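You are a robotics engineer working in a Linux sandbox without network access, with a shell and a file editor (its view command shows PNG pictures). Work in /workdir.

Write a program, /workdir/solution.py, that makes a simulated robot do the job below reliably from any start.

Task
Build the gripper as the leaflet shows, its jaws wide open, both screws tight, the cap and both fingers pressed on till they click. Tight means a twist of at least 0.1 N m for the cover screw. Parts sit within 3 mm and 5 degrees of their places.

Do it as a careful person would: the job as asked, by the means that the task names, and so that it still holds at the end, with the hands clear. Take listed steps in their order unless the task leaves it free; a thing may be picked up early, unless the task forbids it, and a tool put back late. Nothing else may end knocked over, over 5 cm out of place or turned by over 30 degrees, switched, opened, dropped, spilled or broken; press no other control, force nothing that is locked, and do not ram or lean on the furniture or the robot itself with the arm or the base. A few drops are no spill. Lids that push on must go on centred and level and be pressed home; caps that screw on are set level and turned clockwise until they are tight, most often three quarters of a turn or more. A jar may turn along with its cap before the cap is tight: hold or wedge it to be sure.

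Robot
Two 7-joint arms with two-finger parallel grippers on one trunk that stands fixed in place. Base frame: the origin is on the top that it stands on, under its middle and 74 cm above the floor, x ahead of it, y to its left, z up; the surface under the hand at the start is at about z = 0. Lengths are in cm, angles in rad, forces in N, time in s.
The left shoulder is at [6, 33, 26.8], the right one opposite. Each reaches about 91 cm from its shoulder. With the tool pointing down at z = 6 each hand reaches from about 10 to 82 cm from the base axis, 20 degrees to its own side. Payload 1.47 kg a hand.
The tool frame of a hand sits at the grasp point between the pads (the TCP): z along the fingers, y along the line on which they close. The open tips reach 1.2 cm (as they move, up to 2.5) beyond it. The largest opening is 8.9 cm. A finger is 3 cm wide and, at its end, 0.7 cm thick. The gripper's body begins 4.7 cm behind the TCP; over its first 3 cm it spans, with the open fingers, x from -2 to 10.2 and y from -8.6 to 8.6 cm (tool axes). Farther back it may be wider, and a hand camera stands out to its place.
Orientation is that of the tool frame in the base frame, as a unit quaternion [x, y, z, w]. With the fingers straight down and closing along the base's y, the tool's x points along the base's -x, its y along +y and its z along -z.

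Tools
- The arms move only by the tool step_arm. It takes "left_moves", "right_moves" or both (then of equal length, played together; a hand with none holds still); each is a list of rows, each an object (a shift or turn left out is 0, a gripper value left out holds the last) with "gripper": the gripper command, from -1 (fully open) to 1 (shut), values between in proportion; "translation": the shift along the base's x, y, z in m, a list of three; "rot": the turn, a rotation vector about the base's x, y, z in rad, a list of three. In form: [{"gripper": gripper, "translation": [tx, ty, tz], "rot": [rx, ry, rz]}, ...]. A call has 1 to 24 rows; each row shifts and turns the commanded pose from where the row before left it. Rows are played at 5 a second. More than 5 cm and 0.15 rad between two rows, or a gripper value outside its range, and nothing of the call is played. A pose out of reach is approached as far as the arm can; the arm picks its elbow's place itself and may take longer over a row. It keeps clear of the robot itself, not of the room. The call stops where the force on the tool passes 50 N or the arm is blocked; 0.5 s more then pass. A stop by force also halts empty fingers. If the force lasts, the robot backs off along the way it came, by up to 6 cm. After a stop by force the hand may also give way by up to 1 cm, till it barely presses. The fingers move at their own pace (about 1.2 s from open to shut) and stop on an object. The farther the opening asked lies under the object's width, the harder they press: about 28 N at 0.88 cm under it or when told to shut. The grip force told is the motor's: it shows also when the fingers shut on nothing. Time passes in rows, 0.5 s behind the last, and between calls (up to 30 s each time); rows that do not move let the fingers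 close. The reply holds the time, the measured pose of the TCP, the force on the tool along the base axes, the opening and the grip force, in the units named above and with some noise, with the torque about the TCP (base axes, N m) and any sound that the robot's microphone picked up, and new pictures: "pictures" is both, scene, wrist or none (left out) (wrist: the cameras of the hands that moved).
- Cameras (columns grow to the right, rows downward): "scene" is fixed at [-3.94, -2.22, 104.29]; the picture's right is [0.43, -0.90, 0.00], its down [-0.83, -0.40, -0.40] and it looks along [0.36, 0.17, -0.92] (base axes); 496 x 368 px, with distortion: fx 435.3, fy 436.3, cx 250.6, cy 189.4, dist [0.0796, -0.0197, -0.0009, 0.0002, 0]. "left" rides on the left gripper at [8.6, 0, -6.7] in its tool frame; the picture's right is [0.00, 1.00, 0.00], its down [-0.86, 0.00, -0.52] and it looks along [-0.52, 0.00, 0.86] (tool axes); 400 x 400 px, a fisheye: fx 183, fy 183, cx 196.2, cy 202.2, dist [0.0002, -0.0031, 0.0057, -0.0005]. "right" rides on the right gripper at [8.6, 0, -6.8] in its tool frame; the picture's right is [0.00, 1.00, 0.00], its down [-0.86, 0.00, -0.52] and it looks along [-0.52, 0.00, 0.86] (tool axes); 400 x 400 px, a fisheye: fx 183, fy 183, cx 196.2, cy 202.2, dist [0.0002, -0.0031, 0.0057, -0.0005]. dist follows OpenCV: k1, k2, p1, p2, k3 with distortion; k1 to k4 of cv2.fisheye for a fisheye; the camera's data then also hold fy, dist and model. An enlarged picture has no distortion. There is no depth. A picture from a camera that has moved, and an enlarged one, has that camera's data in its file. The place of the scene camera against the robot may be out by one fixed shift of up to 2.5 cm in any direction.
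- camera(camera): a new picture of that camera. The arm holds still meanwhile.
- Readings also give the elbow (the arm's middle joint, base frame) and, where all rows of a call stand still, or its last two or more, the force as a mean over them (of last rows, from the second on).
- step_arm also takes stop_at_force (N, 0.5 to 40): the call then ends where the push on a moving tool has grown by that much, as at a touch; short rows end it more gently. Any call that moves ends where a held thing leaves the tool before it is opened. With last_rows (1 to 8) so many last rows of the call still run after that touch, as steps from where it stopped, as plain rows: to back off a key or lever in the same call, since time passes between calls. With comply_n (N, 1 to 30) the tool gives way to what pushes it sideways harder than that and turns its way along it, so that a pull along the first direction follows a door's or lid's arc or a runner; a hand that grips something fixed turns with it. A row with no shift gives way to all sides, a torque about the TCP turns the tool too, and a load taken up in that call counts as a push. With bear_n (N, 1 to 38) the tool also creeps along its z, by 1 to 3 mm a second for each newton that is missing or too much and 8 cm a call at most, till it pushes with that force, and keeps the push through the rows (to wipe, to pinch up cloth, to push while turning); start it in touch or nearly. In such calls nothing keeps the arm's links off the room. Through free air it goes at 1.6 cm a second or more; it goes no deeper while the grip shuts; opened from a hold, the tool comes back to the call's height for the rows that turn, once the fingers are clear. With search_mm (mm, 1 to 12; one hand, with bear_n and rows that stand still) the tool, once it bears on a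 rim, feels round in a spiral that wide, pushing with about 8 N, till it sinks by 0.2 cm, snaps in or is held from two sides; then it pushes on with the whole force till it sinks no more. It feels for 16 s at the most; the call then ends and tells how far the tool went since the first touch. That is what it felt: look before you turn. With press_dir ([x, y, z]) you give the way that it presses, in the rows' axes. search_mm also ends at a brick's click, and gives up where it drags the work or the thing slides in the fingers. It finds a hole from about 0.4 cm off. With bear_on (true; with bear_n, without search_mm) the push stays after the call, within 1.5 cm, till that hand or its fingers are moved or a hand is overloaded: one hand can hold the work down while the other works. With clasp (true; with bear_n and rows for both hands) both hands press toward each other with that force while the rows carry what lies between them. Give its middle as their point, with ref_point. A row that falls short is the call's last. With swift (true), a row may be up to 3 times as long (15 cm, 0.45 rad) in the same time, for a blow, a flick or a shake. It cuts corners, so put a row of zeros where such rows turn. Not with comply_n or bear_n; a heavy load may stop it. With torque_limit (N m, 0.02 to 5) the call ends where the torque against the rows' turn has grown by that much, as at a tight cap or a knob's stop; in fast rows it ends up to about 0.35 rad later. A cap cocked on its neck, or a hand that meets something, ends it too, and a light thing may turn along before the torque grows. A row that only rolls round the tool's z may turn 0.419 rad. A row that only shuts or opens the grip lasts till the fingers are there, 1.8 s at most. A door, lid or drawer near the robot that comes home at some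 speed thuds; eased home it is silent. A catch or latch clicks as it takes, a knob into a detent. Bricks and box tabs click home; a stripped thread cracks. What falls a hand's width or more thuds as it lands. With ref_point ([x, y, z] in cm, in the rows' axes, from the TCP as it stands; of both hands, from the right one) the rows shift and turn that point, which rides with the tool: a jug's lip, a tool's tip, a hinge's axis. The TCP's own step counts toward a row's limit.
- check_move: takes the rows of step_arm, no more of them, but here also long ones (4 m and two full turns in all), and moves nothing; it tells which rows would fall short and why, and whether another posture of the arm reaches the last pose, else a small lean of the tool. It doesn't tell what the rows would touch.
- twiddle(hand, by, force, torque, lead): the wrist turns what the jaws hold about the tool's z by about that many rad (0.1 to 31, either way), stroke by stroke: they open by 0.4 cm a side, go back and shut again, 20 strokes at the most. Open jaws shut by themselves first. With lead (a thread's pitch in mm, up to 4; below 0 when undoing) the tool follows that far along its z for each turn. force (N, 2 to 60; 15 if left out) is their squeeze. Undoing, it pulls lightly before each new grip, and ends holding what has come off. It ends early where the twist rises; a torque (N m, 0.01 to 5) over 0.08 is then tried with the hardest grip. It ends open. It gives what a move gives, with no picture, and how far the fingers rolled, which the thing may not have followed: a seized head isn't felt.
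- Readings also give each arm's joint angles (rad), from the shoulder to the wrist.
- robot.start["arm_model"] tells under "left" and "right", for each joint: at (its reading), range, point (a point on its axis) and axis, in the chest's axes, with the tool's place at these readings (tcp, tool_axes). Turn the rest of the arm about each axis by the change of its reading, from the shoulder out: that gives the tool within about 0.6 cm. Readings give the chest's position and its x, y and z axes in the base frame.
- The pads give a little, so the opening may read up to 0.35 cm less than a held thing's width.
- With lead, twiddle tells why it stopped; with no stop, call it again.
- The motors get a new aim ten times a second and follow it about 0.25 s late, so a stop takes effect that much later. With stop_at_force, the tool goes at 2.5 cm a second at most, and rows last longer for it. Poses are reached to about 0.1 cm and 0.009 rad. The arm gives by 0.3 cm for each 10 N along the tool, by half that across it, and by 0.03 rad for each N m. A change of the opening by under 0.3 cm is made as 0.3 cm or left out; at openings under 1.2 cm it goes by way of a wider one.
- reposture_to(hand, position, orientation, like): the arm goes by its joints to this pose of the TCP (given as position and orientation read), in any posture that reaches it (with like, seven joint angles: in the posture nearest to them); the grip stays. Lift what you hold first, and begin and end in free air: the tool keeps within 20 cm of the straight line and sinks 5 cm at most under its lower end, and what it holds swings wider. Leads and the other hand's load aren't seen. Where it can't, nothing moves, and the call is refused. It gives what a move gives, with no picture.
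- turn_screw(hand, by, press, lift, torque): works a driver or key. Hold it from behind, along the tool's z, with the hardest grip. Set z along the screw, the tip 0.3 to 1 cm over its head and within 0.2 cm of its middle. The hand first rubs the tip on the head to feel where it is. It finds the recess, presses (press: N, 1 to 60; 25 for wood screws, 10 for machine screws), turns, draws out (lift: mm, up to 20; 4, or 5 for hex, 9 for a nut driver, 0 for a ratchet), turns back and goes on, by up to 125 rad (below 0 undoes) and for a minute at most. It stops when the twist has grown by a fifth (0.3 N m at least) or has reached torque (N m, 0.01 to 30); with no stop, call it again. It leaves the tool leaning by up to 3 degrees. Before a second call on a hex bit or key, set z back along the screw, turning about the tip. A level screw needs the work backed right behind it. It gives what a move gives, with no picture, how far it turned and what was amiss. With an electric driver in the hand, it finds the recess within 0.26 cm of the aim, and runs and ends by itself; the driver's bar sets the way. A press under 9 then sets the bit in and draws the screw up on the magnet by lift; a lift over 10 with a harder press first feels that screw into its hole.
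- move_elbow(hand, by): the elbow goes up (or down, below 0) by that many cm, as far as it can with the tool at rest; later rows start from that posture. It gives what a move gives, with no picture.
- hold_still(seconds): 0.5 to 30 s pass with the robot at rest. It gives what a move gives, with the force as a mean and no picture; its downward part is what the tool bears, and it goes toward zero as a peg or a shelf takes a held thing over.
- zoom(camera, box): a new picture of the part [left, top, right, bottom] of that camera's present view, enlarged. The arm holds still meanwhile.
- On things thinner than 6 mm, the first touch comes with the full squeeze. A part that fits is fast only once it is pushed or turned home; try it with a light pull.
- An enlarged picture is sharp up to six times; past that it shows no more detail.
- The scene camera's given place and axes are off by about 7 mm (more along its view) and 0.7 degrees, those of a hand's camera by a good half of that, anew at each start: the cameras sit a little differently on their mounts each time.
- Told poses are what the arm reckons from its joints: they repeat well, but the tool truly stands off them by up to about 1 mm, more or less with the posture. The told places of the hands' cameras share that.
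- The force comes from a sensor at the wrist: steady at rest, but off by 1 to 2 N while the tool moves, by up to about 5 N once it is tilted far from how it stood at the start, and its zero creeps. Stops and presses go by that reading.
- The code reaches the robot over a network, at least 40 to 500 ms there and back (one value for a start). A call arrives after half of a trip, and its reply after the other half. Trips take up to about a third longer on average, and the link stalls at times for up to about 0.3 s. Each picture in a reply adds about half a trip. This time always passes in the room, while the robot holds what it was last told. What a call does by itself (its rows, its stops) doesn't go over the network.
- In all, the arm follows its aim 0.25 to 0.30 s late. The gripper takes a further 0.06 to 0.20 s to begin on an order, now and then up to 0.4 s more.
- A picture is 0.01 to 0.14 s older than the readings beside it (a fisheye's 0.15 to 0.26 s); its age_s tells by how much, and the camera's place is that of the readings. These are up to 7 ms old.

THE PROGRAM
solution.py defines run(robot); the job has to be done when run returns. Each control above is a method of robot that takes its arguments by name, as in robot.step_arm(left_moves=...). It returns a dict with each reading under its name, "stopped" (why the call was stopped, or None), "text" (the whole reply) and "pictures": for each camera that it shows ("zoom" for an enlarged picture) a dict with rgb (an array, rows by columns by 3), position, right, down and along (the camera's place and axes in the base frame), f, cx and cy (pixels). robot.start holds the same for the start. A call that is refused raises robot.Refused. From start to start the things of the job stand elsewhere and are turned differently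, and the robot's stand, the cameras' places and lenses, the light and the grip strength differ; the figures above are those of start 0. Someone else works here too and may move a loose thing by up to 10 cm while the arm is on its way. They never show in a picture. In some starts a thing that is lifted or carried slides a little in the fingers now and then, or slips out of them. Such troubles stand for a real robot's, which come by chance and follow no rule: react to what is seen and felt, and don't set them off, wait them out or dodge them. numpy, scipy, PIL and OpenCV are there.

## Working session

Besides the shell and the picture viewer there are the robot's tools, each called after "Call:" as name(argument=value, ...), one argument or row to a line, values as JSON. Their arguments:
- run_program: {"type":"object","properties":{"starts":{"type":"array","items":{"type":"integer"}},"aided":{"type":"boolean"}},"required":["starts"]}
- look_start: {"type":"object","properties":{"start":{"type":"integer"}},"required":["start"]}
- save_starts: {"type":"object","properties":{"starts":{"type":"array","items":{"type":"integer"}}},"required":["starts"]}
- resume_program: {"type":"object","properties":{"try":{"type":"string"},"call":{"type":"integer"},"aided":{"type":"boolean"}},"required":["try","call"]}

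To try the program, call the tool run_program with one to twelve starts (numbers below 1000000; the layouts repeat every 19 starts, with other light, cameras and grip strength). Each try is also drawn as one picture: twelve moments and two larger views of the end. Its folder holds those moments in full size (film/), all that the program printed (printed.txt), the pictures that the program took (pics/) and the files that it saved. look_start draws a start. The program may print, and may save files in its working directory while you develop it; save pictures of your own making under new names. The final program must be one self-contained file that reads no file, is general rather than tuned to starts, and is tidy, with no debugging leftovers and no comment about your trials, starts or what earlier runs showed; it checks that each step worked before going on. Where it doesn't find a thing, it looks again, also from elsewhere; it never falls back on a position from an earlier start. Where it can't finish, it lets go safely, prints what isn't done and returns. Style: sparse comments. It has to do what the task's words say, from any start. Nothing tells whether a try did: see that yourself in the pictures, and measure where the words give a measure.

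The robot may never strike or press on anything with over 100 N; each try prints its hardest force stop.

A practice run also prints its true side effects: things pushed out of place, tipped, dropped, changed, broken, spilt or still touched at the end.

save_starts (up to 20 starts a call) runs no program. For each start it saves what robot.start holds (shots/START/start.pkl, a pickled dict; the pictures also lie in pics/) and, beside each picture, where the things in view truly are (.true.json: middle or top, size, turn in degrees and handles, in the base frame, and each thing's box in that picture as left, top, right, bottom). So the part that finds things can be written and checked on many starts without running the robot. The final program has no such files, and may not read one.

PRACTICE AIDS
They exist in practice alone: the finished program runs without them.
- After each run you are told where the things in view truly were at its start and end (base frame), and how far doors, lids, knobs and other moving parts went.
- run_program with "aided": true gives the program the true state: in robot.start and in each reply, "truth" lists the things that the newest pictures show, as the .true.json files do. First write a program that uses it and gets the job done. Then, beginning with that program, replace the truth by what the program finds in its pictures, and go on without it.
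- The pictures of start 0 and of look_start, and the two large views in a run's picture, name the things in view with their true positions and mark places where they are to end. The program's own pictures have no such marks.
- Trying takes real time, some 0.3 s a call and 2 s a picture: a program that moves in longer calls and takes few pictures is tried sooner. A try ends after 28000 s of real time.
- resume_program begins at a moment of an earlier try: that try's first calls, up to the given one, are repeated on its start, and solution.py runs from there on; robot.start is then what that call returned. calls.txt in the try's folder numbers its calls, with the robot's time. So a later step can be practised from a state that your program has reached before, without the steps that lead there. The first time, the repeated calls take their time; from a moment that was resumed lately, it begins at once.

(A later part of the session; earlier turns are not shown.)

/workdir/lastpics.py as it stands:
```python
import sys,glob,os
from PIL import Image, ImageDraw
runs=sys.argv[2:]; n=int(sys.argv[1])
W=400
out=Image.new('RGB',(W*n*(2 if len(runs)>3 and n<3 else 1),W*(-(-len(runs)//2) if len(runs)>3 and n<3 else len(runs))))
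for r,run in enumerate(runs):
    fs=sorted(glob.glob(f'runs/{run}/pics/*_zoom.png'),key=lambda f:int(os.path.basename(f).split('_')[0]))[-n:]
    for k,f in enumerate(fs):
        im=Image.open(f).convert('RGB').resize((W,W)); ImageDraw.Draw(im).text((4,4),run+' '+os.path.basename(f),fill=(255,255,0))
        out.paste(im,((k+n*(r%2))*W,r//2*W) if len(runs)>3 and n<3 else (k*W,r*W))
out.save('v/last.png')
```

Call:
run_program(
  starts=[1007,2111,3215,4319,5423,6527,7631,8735,9839,10943,12047,13151],
)

```text
start 1007: the program ran to its end; ended at 1573 s after 927 calls; force stops 1, the hardest at 50 N; side effects: none; picture: runs/052_start1007/film.png
truly, at the start (base frame, cm): gripper body middle [32.1, 8.5, 4.4], turned -102.0 degrees; toothed slide middle [29.8, 42.0, 2.6], turned -90.0 degrees; red finger pad middle [44.1, 18.5, 1.6], turned -158.0 degrees; toothed slide middle [21.4, 38.0, 2.2], turned -11.0 degrees; red finger pad middle [63.5, 38.5, 1.6], turned 138.0 degrees; brass pinion middle [14.6, -6.0, 1.3], turned -56.0 degrees; blue slotted cover middle [35.3, -13.5, 1.3], turned -90.0 degrees; flanged bush middle [34.9, -33.5, 0.8], turned 73.0 degrees; gripper finger middle [30.0, 22.2, 1.1], turned -112.0 degrees; gripper finger middle [41.9, 31.9, 1.9], turned -12.0 degrees; yellow shaft cap middle [22.3, 2.4, 0.7], turned 144.0 degrees; cover screw middle [41.4, 5.0, 0.4], turned 129.0 degrees; cover screw middle [22.6, 6.5, 0.4], turned -37.0 degrees; gripper leaflet middle [62.3, 7.4, 13.3], turned -90.0 degrees; cross screwdriver middle [44.3, -16.5, 2.4], turned -90.0 degrees; jaw board middle [36.8, 36.5, 0.5], turned -90.0 degrees
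truly, at the end (base frame, cm): gripper body middle [32.2, 8.5, 4.4], turned -102.0 degrees; toothed slide middle [31.8, 6.7, 6.7], turned 78.0 degrees; red finger pad middle [32.9, 11.6, 10.9], turned -103.0 degrees; toothed slide middle [32.6, 10.3, 6.7], turned -103.0 degrees; red finger pad middle [31.5, 5.4, 10.9], turned 78.0 degrees; blue slotted cover middle [32.2, 8.5, 6.5], turned 78.0 degrees; flanged bush middle [32.2, 8.5, 6.9], turned 21.0 degrees; gripper finger middle [31.3, 4.2, 9.3], turned 78.0 degrees; gripper finger middle [33.1, 12.7, 9.3], turned -103.0 degrees; yellow shaft cap middle [32.2, 8.5, 8.5], turned 166.0 degrees; cover screw middle [33.5, 14.3, 6.5], turned 45.0 degrees; cover screw middle [30.9, 2.6, 6.5], turned -101.0 degrees
While putting a finger in: the finger had to be laid down first.
While putting a pad in: the pad does not sit in its place.
The gripper is built.

start 2111: the program ran to its end; ended at 1956 s after 1075 calls; force stops 0; side effects: none; picture: runs/052_start2111/film.png
truly, at the start (base frame, cm): gripper body middle [23.7, 8.4, 4.4], turned -92.0 degrees; toothed slide middle [20.0, 37.4, 2.6], turned -91.0 degrees; red finger pad middle [10.9, 10.1, 1.6], turned -5.0 degrees; toothed slide middle [19.0, 48.8, 1.7], turned -130.0 degrees; red finger pad middle [33.5, 13.7, 1.6], turned 63.0 degrees; brass pinion middle [29.0, -5.1, 1.3], turned -102.0 degrees; blue slotted cover middle [25.3, -18.5, 1.3], turned -90.0 degrees; flanged bush middle [34.2, 0.4, 0.8], turned 77.0 degrees; gripper finger middle [30.1, 25.7, 1.9], turned -126.0 degrees; gripper finger middle [39.7, 9.8, 1.0], turned -102.0 degrees; yellow shaft cap middle [12.2, -39.7, 0.7], turned -121.0 degrees;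 cover screw middle [22.2, -33.9, 0.8], turned -113.0 degrees; cover screw middle [22.3, -42.6, 0.4], turned -170.0 degrees; gripper leaflet middle [52.3, 5.0, 13.3], turned -90.0 degrees; cross screwdriver middle [34.3, -21.5, 2.4], turned -90.0 degrees; cover board middle [26.8, -21.5, 0.9], turned -90.0 degrees
truly, at the end (base frame, cm): gripper body middle [23.7, 8.5, 4.4], turned -92.0 degrees; toothed slide middle [23.8, 10.2, 6.7], turned -92.0 degrees; red finger pad middle [23.9, 11.6, 10.9], turned -92.0 degrees; toothed slide middle [23.7, 6.6, 6.7], turned 88.0 degrees; red finger pad middle [23.7, 5.2, 10.9], turned 88.0 degrees; brass pinion middle [23.7, 8.5, 6.3], turned -90.0 degrees; blue slotted cover middle [23.7, 8.5, 6.5], turned -92.0 degrees; flanged bush middle [23.7, 8.5, 6.9], turned 13.0 degrees; gripper finger middle [23.9, 12.8, 9.3], turned -92.0 degrees; gripper finger middle [23.6, 4.1, 9.3], turned 88.0 degrees; yellow shaft cap middle [23.7, 8.5, 8.5], turned -9.0 degrees; cover screw middle [23.9, 14.5, 6.5], turned 174.0 degrees; cover screw middle [23.5, 2.5, 6.5], turned -109.0 degrees
While putting a cap in: no way to take the cap as it lay.
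While putting a finger in: the finger had to be laid down first.
The gripper is built.

start 3215: the program ran to its end; ended at 1863 s after 1031 calls; force stops 0; side effects: none; picture: runs/052_start3215/film.png
truly, at the start (base frame, cm): gripper body middle [32.5, -3.0, 4.4], turned -102.0 degrees; toothed slide middle [22.1, 27.5, 2.6], turned -83.0 degrees; red finger pad middle [30.2, 11.4, 2.5], turned 167.0 degrees; toothed slide middle [26.7, 37.9, 1.7], turned -94.0 degrees; red finger pad middle [13.5, 23.5, 1.6], turned -60.0 degrees; brass pinion middle [18.6, -10.0, 1.3], turned 12.0 degrees; blue slotted cover middle [30.3, -28.5, 1.3], turned -90.0 degrees; flanged bush middle [18.8, -4.7, 0.8], turned -60.0 degrees; gripper finger middle [44.1, 11.3, 1.4], turned -56.0 degrees; gripper finger middle [38.8, -9.3, 1.0], turned -168.0 degrees; yellow shaft cap middle [7.5, -42.0, 0.7], turned -75.0 degrees; cover screw middle [40.1, -16.9, 0.4], turned -172.0 degrees; cover screw middle [26.8, -43.1, 1.3], turned -25.0 degrees; cross screwdriver middle [39.3, -31.5, 2.4], turned -90.0 degrees; cover board middle [31.8, -31.5, 0.9], turned -90.0 degrees; gripper leaflet middle [58.1, -6.7, 13.3], turned -89.0 degrees
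truly, at the end (base frame, cm): gripper body middle [32.5, -3.0, 4.4], turned -103.0 degrees; toothed slide middle [32.2, -4.7, 6.7], turned 77.0 degrees; red finger pad middle [33.2, 0.1, 10.9], turned -102.0 degrees; toothed slide middle [32.9, -1.3, 6.7], turned -102.0 degrees; red finger pad middle [31.9, -6.1, 10.9], turned 76.0 degrees; brass pinion middle [32.5, -3.0, 6.3], turned 81.0 degrees; blue slotted cover middle [32.5, -3.0, 6.5], turned -103.0 degrees; flanged bush middle [32.5, -3.0, 6.9], turned 132.0 degrees; gripper finger middle [33.5, 1.2, 9.3], turned -102.0 degrees; gripper finger middle [31.6, -7.2, 9.3], turned 77.0 degrees; yellow shaft cap middle [32.5, -3.0, 8.5], turned 63.0 degrees; cover screw middle [31.2, -8.9, 6.5], turned -95.0 degrees; cover screw middle [33.8, 2.9, 6.5], turned 55.0 degrees; hose chart middle [41.6, 87.0, 13.3], turned -90.0 degrees
While putting a slide in: no grip on the slide.
While putting a screw in: the screw had to be laid down first.
While putting a cap in: no way to take the cap as it lay.
While putting a finger in: the finger had to be laid down first.
While putting a finger in: the finger had to be laid down first.
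The gripper is built.

start 4319: the program ran to its end; ended at 1764 s after 980 calls; force stops 0; side effects: none; picture: runs/052_start4319/film.png
truly, at the start (base frame, cm): gripper body middle [33.0, -0.3, 4.4], turned -99.0 degrees; toothed slide middle [28.0, 33.6, 2.6], turned -93.0 degrees; red finger pad middle [45.1, 29.2, 2.5], turned -134.0 degrees; toothed slide middle [44.4, -5.3, 1.7], turned 36.0 degrees; red finger pad middle [61.2, 32.8, 1.6], turned 131.0 degrees; brass pinion middle [45.9, 10.2, 1.3], turned 153.0 degrees; blue slotted cover middle [35.3, -23.5, 1.3], turned -90.0 degrees; flanged bush middle [34.9, -45.4, 0.8], turned -40.0 degrees; gripper finger middle [34.7, 41.1, 1.4], turned 87.0 degrees; gripper finger middle [18.6, 18.7, 1.0], turned 180.0 degrees; yellow shaft cap middle [53.2, -27.0, 0.7], turned 43.0 degrees; cover screw middle [21.0, -36.0, 0.4], turned 31.0 degrees; cover screw middle [22.6, -18.2, 0.8], turned -178.0 degrees; cross screwdriver middle [44.3, -26.5, 2.4], turned -90.0 degrees; cover board middle [36.8, -26.5, 0.9], turned -90.0 degrees; gripper leaflet middle [63.2, 2.6, 13.3], turned -90.0 degrees
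truly, at the end (base frame, cm): gripper body middle [33.0, -0.3, 4.4], turned -99.0 degrees; toothed slide middle [32.7, -2.1, 6.7], turned 80.0 degrees; red finger pad middle [33.5, 2.8, 10.9], turned -101.0 degrees; toothed slide middle [33.3, 1.5, 6.7], turned -100.0 degrees; red finger pad middle [32.5, -3.5, 10.9], turned 80.0 degrees; brass pinion middle [33.0, -0.3, 6.3], turned -171.0 degrees; blue slotted cover middle [33.0, -0.3, 6.5], turned -99.0 degrees; flanged bush middle [33.0, -0.3, 6.9], turned -48.0 degrees; gripper finger middle [33.7, 4.0, 9.3], turned -100.0 degrees; gripper finger middle [32.3, -4.6, 9.3], turned 80.0 degrees; yellow shaft cap middle [33.0, -0.3, 8.5], turned -80.0 degrees; cover screw middle [32.0, -6.2, 6.5], turned -89.0 degrees; cover screw middle [34.0, 5.6, 6.5], turned -123.0 degrees
While putting a screw in: the screw had to be laid down first.
While putting a finger in: the finger had to be laid down first.
While putting a finger in: the finger had to be laid down first.
The gripper is built.

start 5423: the program ran to its end; ended at 2072 s after 1134 calls; force stops 1, the hardest at 50 N; side effects: none; picture: runs/052_start5423/film.png
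truly, at the start (base frame, cm): gripper body middle [37.5, -22.3, 4.4], turned -92.0 degrees; toothed slide middle [29.8, 12.0, 2.6], turned -90.0 degrees; red finger pad middle [38.8, -11.8, 1.6], turned -134.0 degrees; toothed slide middle [11.3, 2.1, 1.7], turned 87.0 degrees; red finger pad middle [37.4, 18.4, 2.5], turned -71.0 degrees; brass pinion middle [22.9, -54.5, 1.9], turned -114.0 degrees; blue slotted cover middle [35.3, -43.5, 1.3], turned -90.0 degrees; flanged bush middle [39.9, -54.0, 1.7], turned 99.0 degrees; gripper finger middle [19.9, -15.0, 1.0], turned 145.0 degrees; gripper finger middle [21.1, -4.6, 1.0], turned -118.0 degrees; yellow shaft cap middle [20.4, -62.4, 0.7], turned 114.0 degrees; cover screw middle [28.6, -27.3, 0.4], turned -17.0 degrees; jaw board middle [36.8, 6.5, 0.5], turned -90.0 degrees; gripper leaflet middle [61.5, -20.7, 13.3], turned -90.0 degrees
truly, at the end (base frame, cm): gripper body middle [37.6, -22.4, 4.4], turned -92.0 degrees; toothed slide middle [37.6, -20.5, 6.7], turned -92.0 degrees; red finger pad middle [37.5, -25.5, 10.9], turned 88.0 degrees; toothed slide middle [37.5, -24.2, 6.7], turned 88.0 degrees; red finger pad middle [37.7, -19.2, 10.9], turned -92.0 degrees; blue slotted cover middle [37.6, -22.4, 6.5], turned -92.0 degrees; flanged bush middle [37.6, -22.4, 6.9], turned -72.0 degrees; gripper finger middle [37.7, -18.0, 9.3], turned -92.0 degrees; gripper finger middle [37.5, -26.7, 9.3], turned 88.0 degrees; yellow shaft cap middle [37.6, -22.4, 8.5], turned 175.0 degrees; cover screw middle [37.8, -16.4, 6.5], turned 74.0 degrees; cover screw middle [37.4, -28.4, 6.5], turned -141.0 degrees; hose chart middle [46.7, 72.0, 13.3], turned -90.0 degrees; air test panel middle [26.3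, 72.0, 2.1], turned -90.0 degrees
While tightening the screws: the screwdriver had to be laid down first.
While putting a finger in: no grip on the finger.
While putting a finger in: the finger had to be laid down first.
While putting a finger in: the finger does not sit in its place.
The gripper is built.

start 6527: the program ran to its end; ended at 1696 s after 1038 calls; force stops 0; side effects: none; picture: runs/052_start6527/film.png
truly, at the start (base frame, cm): gripper body middle [30.4, -2.3, 4.4], turned -93.0 degrees; toothed slide middle [27.5, 32.5, 2.6], turned -89.0 degrees; red finger pad middle [13.8, 18.8, 1.6], turned 46.0 degrees; toothed slide middle [24.3, 46.0, 1.7], turned -67.0 degrees; red finger pad middle [39.6, 36.5, 2.5], turned -107.0 degrees; brass pinion middle [35.7, 8.5, 1.3], turned 86.0 degrees; blue slotted cover middle [35.6, -22.9, 1.3], turned -90.0 degrees; flanged bush middle [14.0, -41.6, 0.8], turned 16.0 degrees; gripper finger middle [25.7, 25.0, 1.9], turned -51.0 degrees; gripper finger middle [19.1, 18.9, 1.1], turned -169.0 degrees; yellow shaft cap middle [40.0, 0.6, 0.7], turned -131.0 degrees; cover screw middle [24.6, -46.4, 0.4], turned -147.0 degrees; cover screw middle [5.1, -17.1, 0.4], turned 158.0 degrees; jaw board middle [34.6, 27.1, 0.5], turned -89.0 degrees; cross screwdriver middle [44.6, -25.8, 2.4], turned -90.0 degrees; cover board middle [37.1, -25.9, 0.9], turned -90.0 degrees
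truly, at the end (base frame, cm): gripper body middle [30.4, -2.3, 4.4], turned -93.0 degrees; toothed slide middle [30.3, -4.2, 6.7], turned 87.0 degrees; red finger pad middle [30.6, 0.9, 10.9], turned -93.0 degrees; toothed slide middle [30.5, -0.5, 6.7], turned -93.0 degrees; red finger pad middle [30.3, -5.6, 10.9], turned 87.0 degrees; brass pinion middle [30.4, -2.4, 6.3], turned -128.0 degrees; blue slotted cover middle [30.5, -2.3, 6.5], turned 87.0 degrees; flanged bush middle [30.4, -2.3, 6.9], turned 67.0 degrees; gripper finger middle [30.2, -6.7, 9.3], turned 87.0 degrees; gripper finger middle [30.7, 2.0, 9.3], turned -93.0 degrees; yellow shaft cap middle [30.4, -2.3, 8.5], turned 114.0 degrees; cover screw middle [30.8, 3.6, 6.5], turned 68.0 degrees; cover screw middle [30.1, -8.3, 6.5], turned -151.0 degrees
While putting a pinion in: a thing left the jaws.
While putting a screw in: no way to take the screw as it lay.
While putting a finger in: a thing left the jaws.
While putting a finger in: the finger had to be laid down first.
While putting a finger in: a thing left the jaws.
The gripper is built.

start 7631: the program ran to its end; ended at 2308 s after 1063 calls; force stops 0; side effects: none; picture: runs/052_start7631/film.png
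truly, at the start (base frame, cm): gripper body middle [35.5, 13.6, 4.4], turned -83.0 degrees; toothed slide middle [26.4, 40.9, 2.6], turned -89.0 degrees; red finger pad middle [39.1, 50.8, 1.6], turned -109.0 degrees; toothed slide middle [34.4, 29.1, 2.6], turned -167.0 degrees; red finger pad middle [20.8, 14.7, 1.6], turned -59.0 degrees; brass pinion middle [18.3, -30.0, 1.3], turned 99.0 degrees; blue slotted cover middle [35.3, -13.5, 1.3], turned -90.0 degrees; flanged bush middle [21.2, -20.2, 0.8], turned -76.0 degrees; gripper finger middle [34.0, 45.1, 1.9], turned 76.0 degrees; gripper finger middle [40.9, 27.9, 1.9], turned 93.0 degrees; yellow shaft cap middle [11.8, -6.1, 0.7], turned 26.0 degrees; cover screw middle [20.9, 7.0, 0.4], turned 91.0 degrees; cross screwdriver middle [44.3, -16.5, 2.4], turned -90.0 degrees; cover board middle [36.8, -16.5, 0.9], turned -90.0 degrees; jaw board middle [33.5, 35.5, 0.5], turned -89.0 degrees; gripper leaflet middle [63.0, 6.1, 13.3], turned -89.0 degrees
truly, at the end (base frame, cm): gripper body middle [35.5, 13.6, 4.4], turned -84.0 degrees; toothed slide middle [35.3, 15.4, 6.7], turned -84.0 degrees; red finger pad middle [35.9, 10.4, 10.9], turned 97.0 degrees; toothed slide middle [35.7, 11.8, 6.7], turned 97.0 degrees; red finger pad middle [35.2, 16.8, 11.0], turned -85.0 degrees; brass pinion middle [35.5, 13.6, 6.3], turned 63.0 degrees; blue slotted cover middle [35.5, 13.7, 6.5], turned -84.0 degrees; flanged bush middle [35.5, 13.7, 6.9], turned -166.0 degrees; gripper finger middle [36.0, 9.3, 9.3], turned 96.0 degrees; gripper finger middle [35.1, 17.9, 9.3], turned -84.0 degrees; yellow shaft cap middle [35.5, 13.6, 8.5], turned -116.0 degrees; cover screw middle [34.8, 19.6, 6.5],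 turned 51.0 degrees
While putting the screwdriver back: a thing left the jaws.
While putting a bush in: the bush had to be laid down first.
While putting a bush in: the bush had to be laid down first.
While putting a bush in: a thing left the jaws.
The gripper is built.

start 8735: the program ran to its end; ended at 1726 s after 1040 calls; force stops 0; side effects: none; picture: runs/052_start8735/film.png
truly, at the start (base frame, cm): gripper body middle [31.7, 7.9, 4.4], turned -101.0 degrees; toothed slide middle [24.8, 42.0, 2.6], turned -90.0 degrees; red finger pad middle [36.5, 53.1, 1.6], turned -59.0 degrees; toothed slide middle [52.0, 38.2, 1.7], turned -24.0 degrees; red finger pad middle [36.5, 34.1, 2.5], turned -77.0 degrees; brass pinion middle [3.8, -8.9, 1.3], turned -123.0 degrees; blue slotted cover middle [30.6, -14.9, 1.3], turned -86.0 degrees; flanged bush middle [11.7, -0.5, 0.8], turned -148.0 degrees; gripper finger middle [34.4, 22.0, 1.0], turned -146.0 degrees; gripper finger middle [15.5, 1.1, 1.0], turned 1.0 degrees; yellow shaft cap middle [24.7, -31.2, 1.2], turned -114.0 degrees; cover screw middle [45.1, 3.4, 0.4], turned 7.0 degrees; cover screw middle [20.7, 7.5, 0.4], turned 57.0 degrees; cross screwdriver middle [39.7, -17.3, 2.4], turned -86.0 degrees; cover board middle [32.3, -17.8, 0.9], turned -86.0 degrees; jaw board middle [31.8, 36.5, 0.5], turned -90.0 degrees
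truly, at the end (base frame, cm): gripper body middle [31.8, 8.0, 4.4], turned -100.0 degrees; toothed slide middle [32.2, 9.7, 6.7], turned -100.0 degrees; red finger pad middle [32.4, 11.1, 10.9], turned -101.0 degrees; toothed slide middle [31.5, 6.1, 6.7], turned 80.0 degrees; red finger pad middle [31.3, 4.8, 10.9], turned 78.0 degrees; blue slotted cover middle [31.8, 8.0, 6.5], turned 80.0 degrees; flanged bush middle [31.8, 8.0, 6.9], turned 151.0 degrees; gripper finger middle [31.0, 3.6, 9.3], turned 78.0 degrees; gripper finger middle [32.6, 12.2, 9.3], turned -100.0 degrees; yellow shaft cap middle [31.8, 8.0, 8.5], turned -35.0 degrees; cover screw middle [30.7, 2.1, 6.5], turned -100.0 degrees; cover screw middle [32.9, 13.9, 6.5], turned 68.0 degrees
While putting a bush in: no grip on the bush.
While putting a finger in: the finger had to be laid down first.
While putting a finger in: the finger had to be laid down first.
The gripper is built.

start 9839: the program ran to its end; ended at 1684 s after 960 calls; force stops 0; side effects: none; picture: runs/052_start9839/film.png
truly, at the start (base frame, cm): gripper body middle [26.5, 4.7, 4.4], turned -94.0 degrees; toothed slide middle [24.8, 37.0, 2.6], turned -90.0 degrees; red finger pad middle [44.1, 26.2, 2.5], turned -24.0 degrees; toothed slide middle [32.6, 26.5, 2.6], turned -5.0 degrees; red finger pad middle [34.8, 14.6, 1.6], turned -119.0 degrees; brass pinion middle [19.0, -23.2, 2.2], turned 174.0 degrees; blue slotted cover middle [30.5, -19.8, 1.3], turned -93.0 degrees; flanged bush middle [22.4, -6.0, 0.8], turned -135.0 degrees; gripper finger middle [17.0, 34.1, 1.2], turned 173.0 degrees; gripper finger middle [36.7, 33.4, 1.9], turned -144.0 degrees; yellow shaft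 cap middle [14.1, -8.4, 0.7], turned 0.0 degrees; cover screw middle [15.2, 2.1, 0.4], turned -159.0 degrees; cover screw middle [20.7, -8.7, 0.4], turned 48.0 degrees; jaw board middle [31.8, 31.5, 0.5], turned -90.0 degrees; gripper leaflet middle [57.9, 5.4, 13.3], turned -90.0 degrees; cross screwdriver middle [39.4, -23.2, 2.4], turned -93.0 degrees
truly, at the end (base frame, cm): gripper body middle [26.5, 4.7, 4.4], turned -95.0 degrees; toothed slide middle [26.4, 2.9, 6.7], turned 85.0 degrees; red finger pad middle [26.3, 1.5, 10.9], turned 85.0 degrees; toothed slide middle [26.7, 6.4, 6.7], turned -95.0 degrees; red finger pad middle [26.8, 7.8, 10.9], turned -95.0 degrees; blue slotted cover middle [26.5, 4.7, 6.5], turned 85.0 degrees; flanged bush middle [26.5, 4.7, 6.9], turned 45.0 degrees; gripper finger middle [26.9, 8.9, 9.3], turned -95.0 degrees; gripper finger middle [26.2, 0.4, 9.3], turned 85.0 degrees; yellow shaft cap middle [26.5, 4.7, 8.5], turned 2.0 degrees; cover screw middle [27.0, 10.7, 6.5], turned 40.0 degrees; cover screw middle [26.1, -1.3, 6.5], turned 83.0 degrees
While putting a screw in: the screw had to be laid down first.
While putting a finger in: fell short.
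The gripper is built.

start 10943: the program ran to its end; ended at 2305 s after 1102 calls; force stops 0; side effects: none; picture: runs/052_start10943/film.png
truly, at the start (base frame, cm): gripper body middle [36.7, 3.7, 4.4], turned -88.0 degrees; toothed slide middle [29.5, 31.7, 2.6], turned -94.0 degrees; red finger pad middle [30.1, 15.3, 2.5], turned -16.0 degrees; toothed slide middle [19.1, 25.6, 1.7], turned -110.0 degrees; red finger pad middle [39.0, -9.7, 1.6], turned 6.0 degrees; brass pinion middle [19.7, -19.2, 1.3], turned -93.0 degrees; blue slotted cover middle [35.3, -23.5, 1.3], turned -90.0 degrees; flanged bush middle [43.2, -6.2, 0.8], turned 87.0 degrees; gripper finger middle [36.2, 14.3, 1.9], turned -170.0 degrees; gripper finger middle [40.3, 31.8, 1.9], turned 66.0 degrees; yellow shaft cap middle [18.2, -36.3, 0.7], turned 53.0 degrees; cover screw middle [21.1, -40.6, 0.4], turned 78.0 degrees; cover screw middle [26.2, -8.7, 0.4], turned -13.0 degrees; gripper leaflet middle [61.5, -0.9, 13.3], turned -90.0 degrees; cross screwdriver middle [44.3, -26.5, 2.4], turned -90.0 degrees; cover board middle [36.8, -26.5, 0.9], turned -90.0 degrees
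truly, at the end (base frame, cm): gripper body middle [36.8, 3.8, 4.4], turned -88.0 degrees; toothed slide middle [36.7, 5.5, 6.7], turned -88.0 degrees; red finger pad middle [36.9, 0.6, 10.9], turned 92.0 degrees; toothed slide middle [36.9, 1.9, 6.7], turned 92.0 degrees; red finger pad middle [36.7, 6.9, 10.9], turned -88.0 degrees; brass pinion middle [36.8, 3.8, 6.3], turned -122.0 degrees; blue slotted cover middle [36.8, 3.8, 6.5], turned -88.0 degrees; flanged bush middle [36.8, 3.8, 6.9], turned 168.0 degrees; gripper finger middle [36.6, 8.1, 9.3], turned -88.0 degrees; gripper finger middle [37.0, -0.6, 9.3], turned 92.0 degrees; yellow shaft cap middle [36.8, 3.8, 8.5], turned 55.0 degrees; cover screw middle [37.0, -2.2, 6.5], turned -93.0 degrees; cover screw middle [36.5, 9.8, 6.5], turned 56.0 degrees
While putting a finger in: a thing left the jaws.
The gripper is built.

start 12047: the program ran to its end; ended at 1751 s after 984 calls; force stops 0; side effects: none; picture: runs/052_start12047/film.png
truly, at the start (base frame, cm): gripper body middle [31.6, 7.5, 4.4], turned -85.0 degrees; toothed slide middle [27.5, 38.6, 2.6], turned -88.0 degrees; red finger pad middle [36.7, 23.5, 2.5], turned -124.0 degrees; toothed slide middle [47.1, -2.8, 1.7], turned -74.0 degrees; red finger pad middle [23.7, -2.8, 1.6], turned -38.0 degrees; brass pinion middle [43.2, 11.0, 1.3], turned -114.0 degrees; blue slotted cover middle [35.3, -18.5, 1.3], turned -90.0 degrees; flanged bush middle [23.6, -7.8, 0.8], turned 146.0 degrees; gripper finger middle [21.6, 42.3, 1.9], turned 150.0 degrees; gripper finger middle [31.5, 45.1, 1.9], turned 115.0 degrees; yellow shaft cap middle [21.4, -24.0, 0.7], turned 131.0 degrees; cover screw middle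 [37.4, -2.4, 0.4], turned 178.0 degrees; cover screw middle [22.2, 3.3, 0.4], turned 138.0 degrees; cross screwdriver middle [44.3, -21.5, 2.4], turned -90.0 degrees; gripper leaflet middle [62.1, 4.2, 13.3], turned -90.0 degrees; cover board middle [36.8, -21.5, 0.9], turned -90.0 degrees
truly, at the end (base frame, cm): gripper body middle [31.7, 7.5, 4.4], turned -85.0 degrees; toothed slide middle [31.5, 9.3, 6.7], turned -86.0 degrees; red finger pad middle [31.4, 10.7, 11.0], turned -86.0 degrees; toothed slide middle [31.8, 5.7, 6.7], turned 95.0 degrees; red finger pad middle [32.0, 4.3, 10.9], turned 95.0 degrees; brass pinion middle [31.7, 7.5, 6.3], turned -11.0 degrees; blue slotted cover middle [31.7, 7.6, 6.5], turned -85.0 degrees; flanged bush middle [31.7, 7.5, 6.9], turned -53.0 degrees; gripper finger middle [32.0, 3.2, 9.3], turned 95.0 degrees; gripper finger middle [31.3, 11.9, 9.3], turned -86.0 degrees; yellow shaft cap middle [31.7, 7.5, 8.5], turned 121.0 degrees; cover screw middle [32.1, 1.6, 6.5], turned -77.0 degrees; cover screw middle [31.2, 13.5, 6.5], turned 48.0 degrees
While putting a finger in: the finger had to be laid down first.
The gripper is built.

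start 13151: the program ran to its end; ended at 1790 s after 1047 calls; force stops 0; side effects: none; picture: runs/052_start13151/film.png
truly, at the start (base frame, cm): gripper body middle [28.8, 5.0, 4.4], turned -90.0 degrees; toothed slide middle [21.4, 37.4, 2.6], turned -82.0 degrees; red finger pad middle [39.5, 15.5, 1.6], turned -43.0 degrees; toothed slide middle [39.3, 48.7, 2.4], turned -51.0 degrees; red finger pad middle [36.4, -5.2, 1.6], turned -35.0 degrees; brass pinion middle [40.1, 0.9, 1.3], turned -111.0 degrees; blue slotted cover middle [30.3, -18.5, 1.3], turned -90.0 degrees; flanged bush middle [16.3, -21.5, 0.8], turned -8.0 degrees; gripper finger middle [31.9, 24.9, 1.9], turned 162.0 degrees; gripper finger middle [14.1, 26.5, 1.0], turned -164.0 degrees; yellow shaft cap middle [26.5, -5.4, 0.7], turned -101.0 degrees; cover screw middle [36.0, -13.0, 1.3], turned 45.0 degrees; cover screw middle [19.0, -37.2, 0.4], turned -117.0 degrees; jaw board middle [29.1, 32.9, 0.5], turned -82.0 degrees; cross screwdriver middle [39.3, -21.5, 2.4], turned -90.0 degrees; gripper leaflet middle [56.8, 5.1, 13.3], turned -89.0 degrees
truly, at the end (base frame, cm): gripper body middle [28.8, 5.1, 4.4], turned -90.0 degrees; toothed slide middle [28.8, 3.2, 6.7], turned 90.0 degrees; red finger pad middle [28.8, 8.2, 10.9], turned -91.0 degrees; toothed slide middle [28.8, 6.9, 6.7], turned -90.0 degrees; red finger pad middle [28.8, 1.8, 10.9], turned 90.0 degrees; brass pinion middle [28.8, 5.0, 6.3], turned -18.0 degrees; blue slotted cover middle [28.8, 5.1, 6.5], turned -90.0 degrees; flanged bush middle [28.8, 5.1, 6.9], turned -12.0 degrees; gripper finger middle [28.8, 0.7, 9.3], turned 90.0 degrees; gripper finger middle [28.9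, 9.4, 9.3], turned -90.0 degrees; yellow shaft cap middle [28.8, 5.1, 8.5], turned 0.0 degrees; cover screw middle [28.8, -0.9, 6.5], turned -115.0 degrees; cover screw middle [28.8, 11.1, 6.5], turned 36.0 degrees
While putting a screw in: the screw had to be laid down first.
While putting a screw in: no way to take the screw as it lay.
While putting a screw in: no way to take the screw as it lay.
While putting a screw in: no way to take the screw as it lay.
While putting a finger in: the finger had to be laid down first.
While putting a finger in: the finger had to be laid down first.
The gripper is built.
```

```bash
cd /workdir; python3 lastpics.py 3 052_start7631 052_start5423 052_start1007
```

```text
(no output)
```

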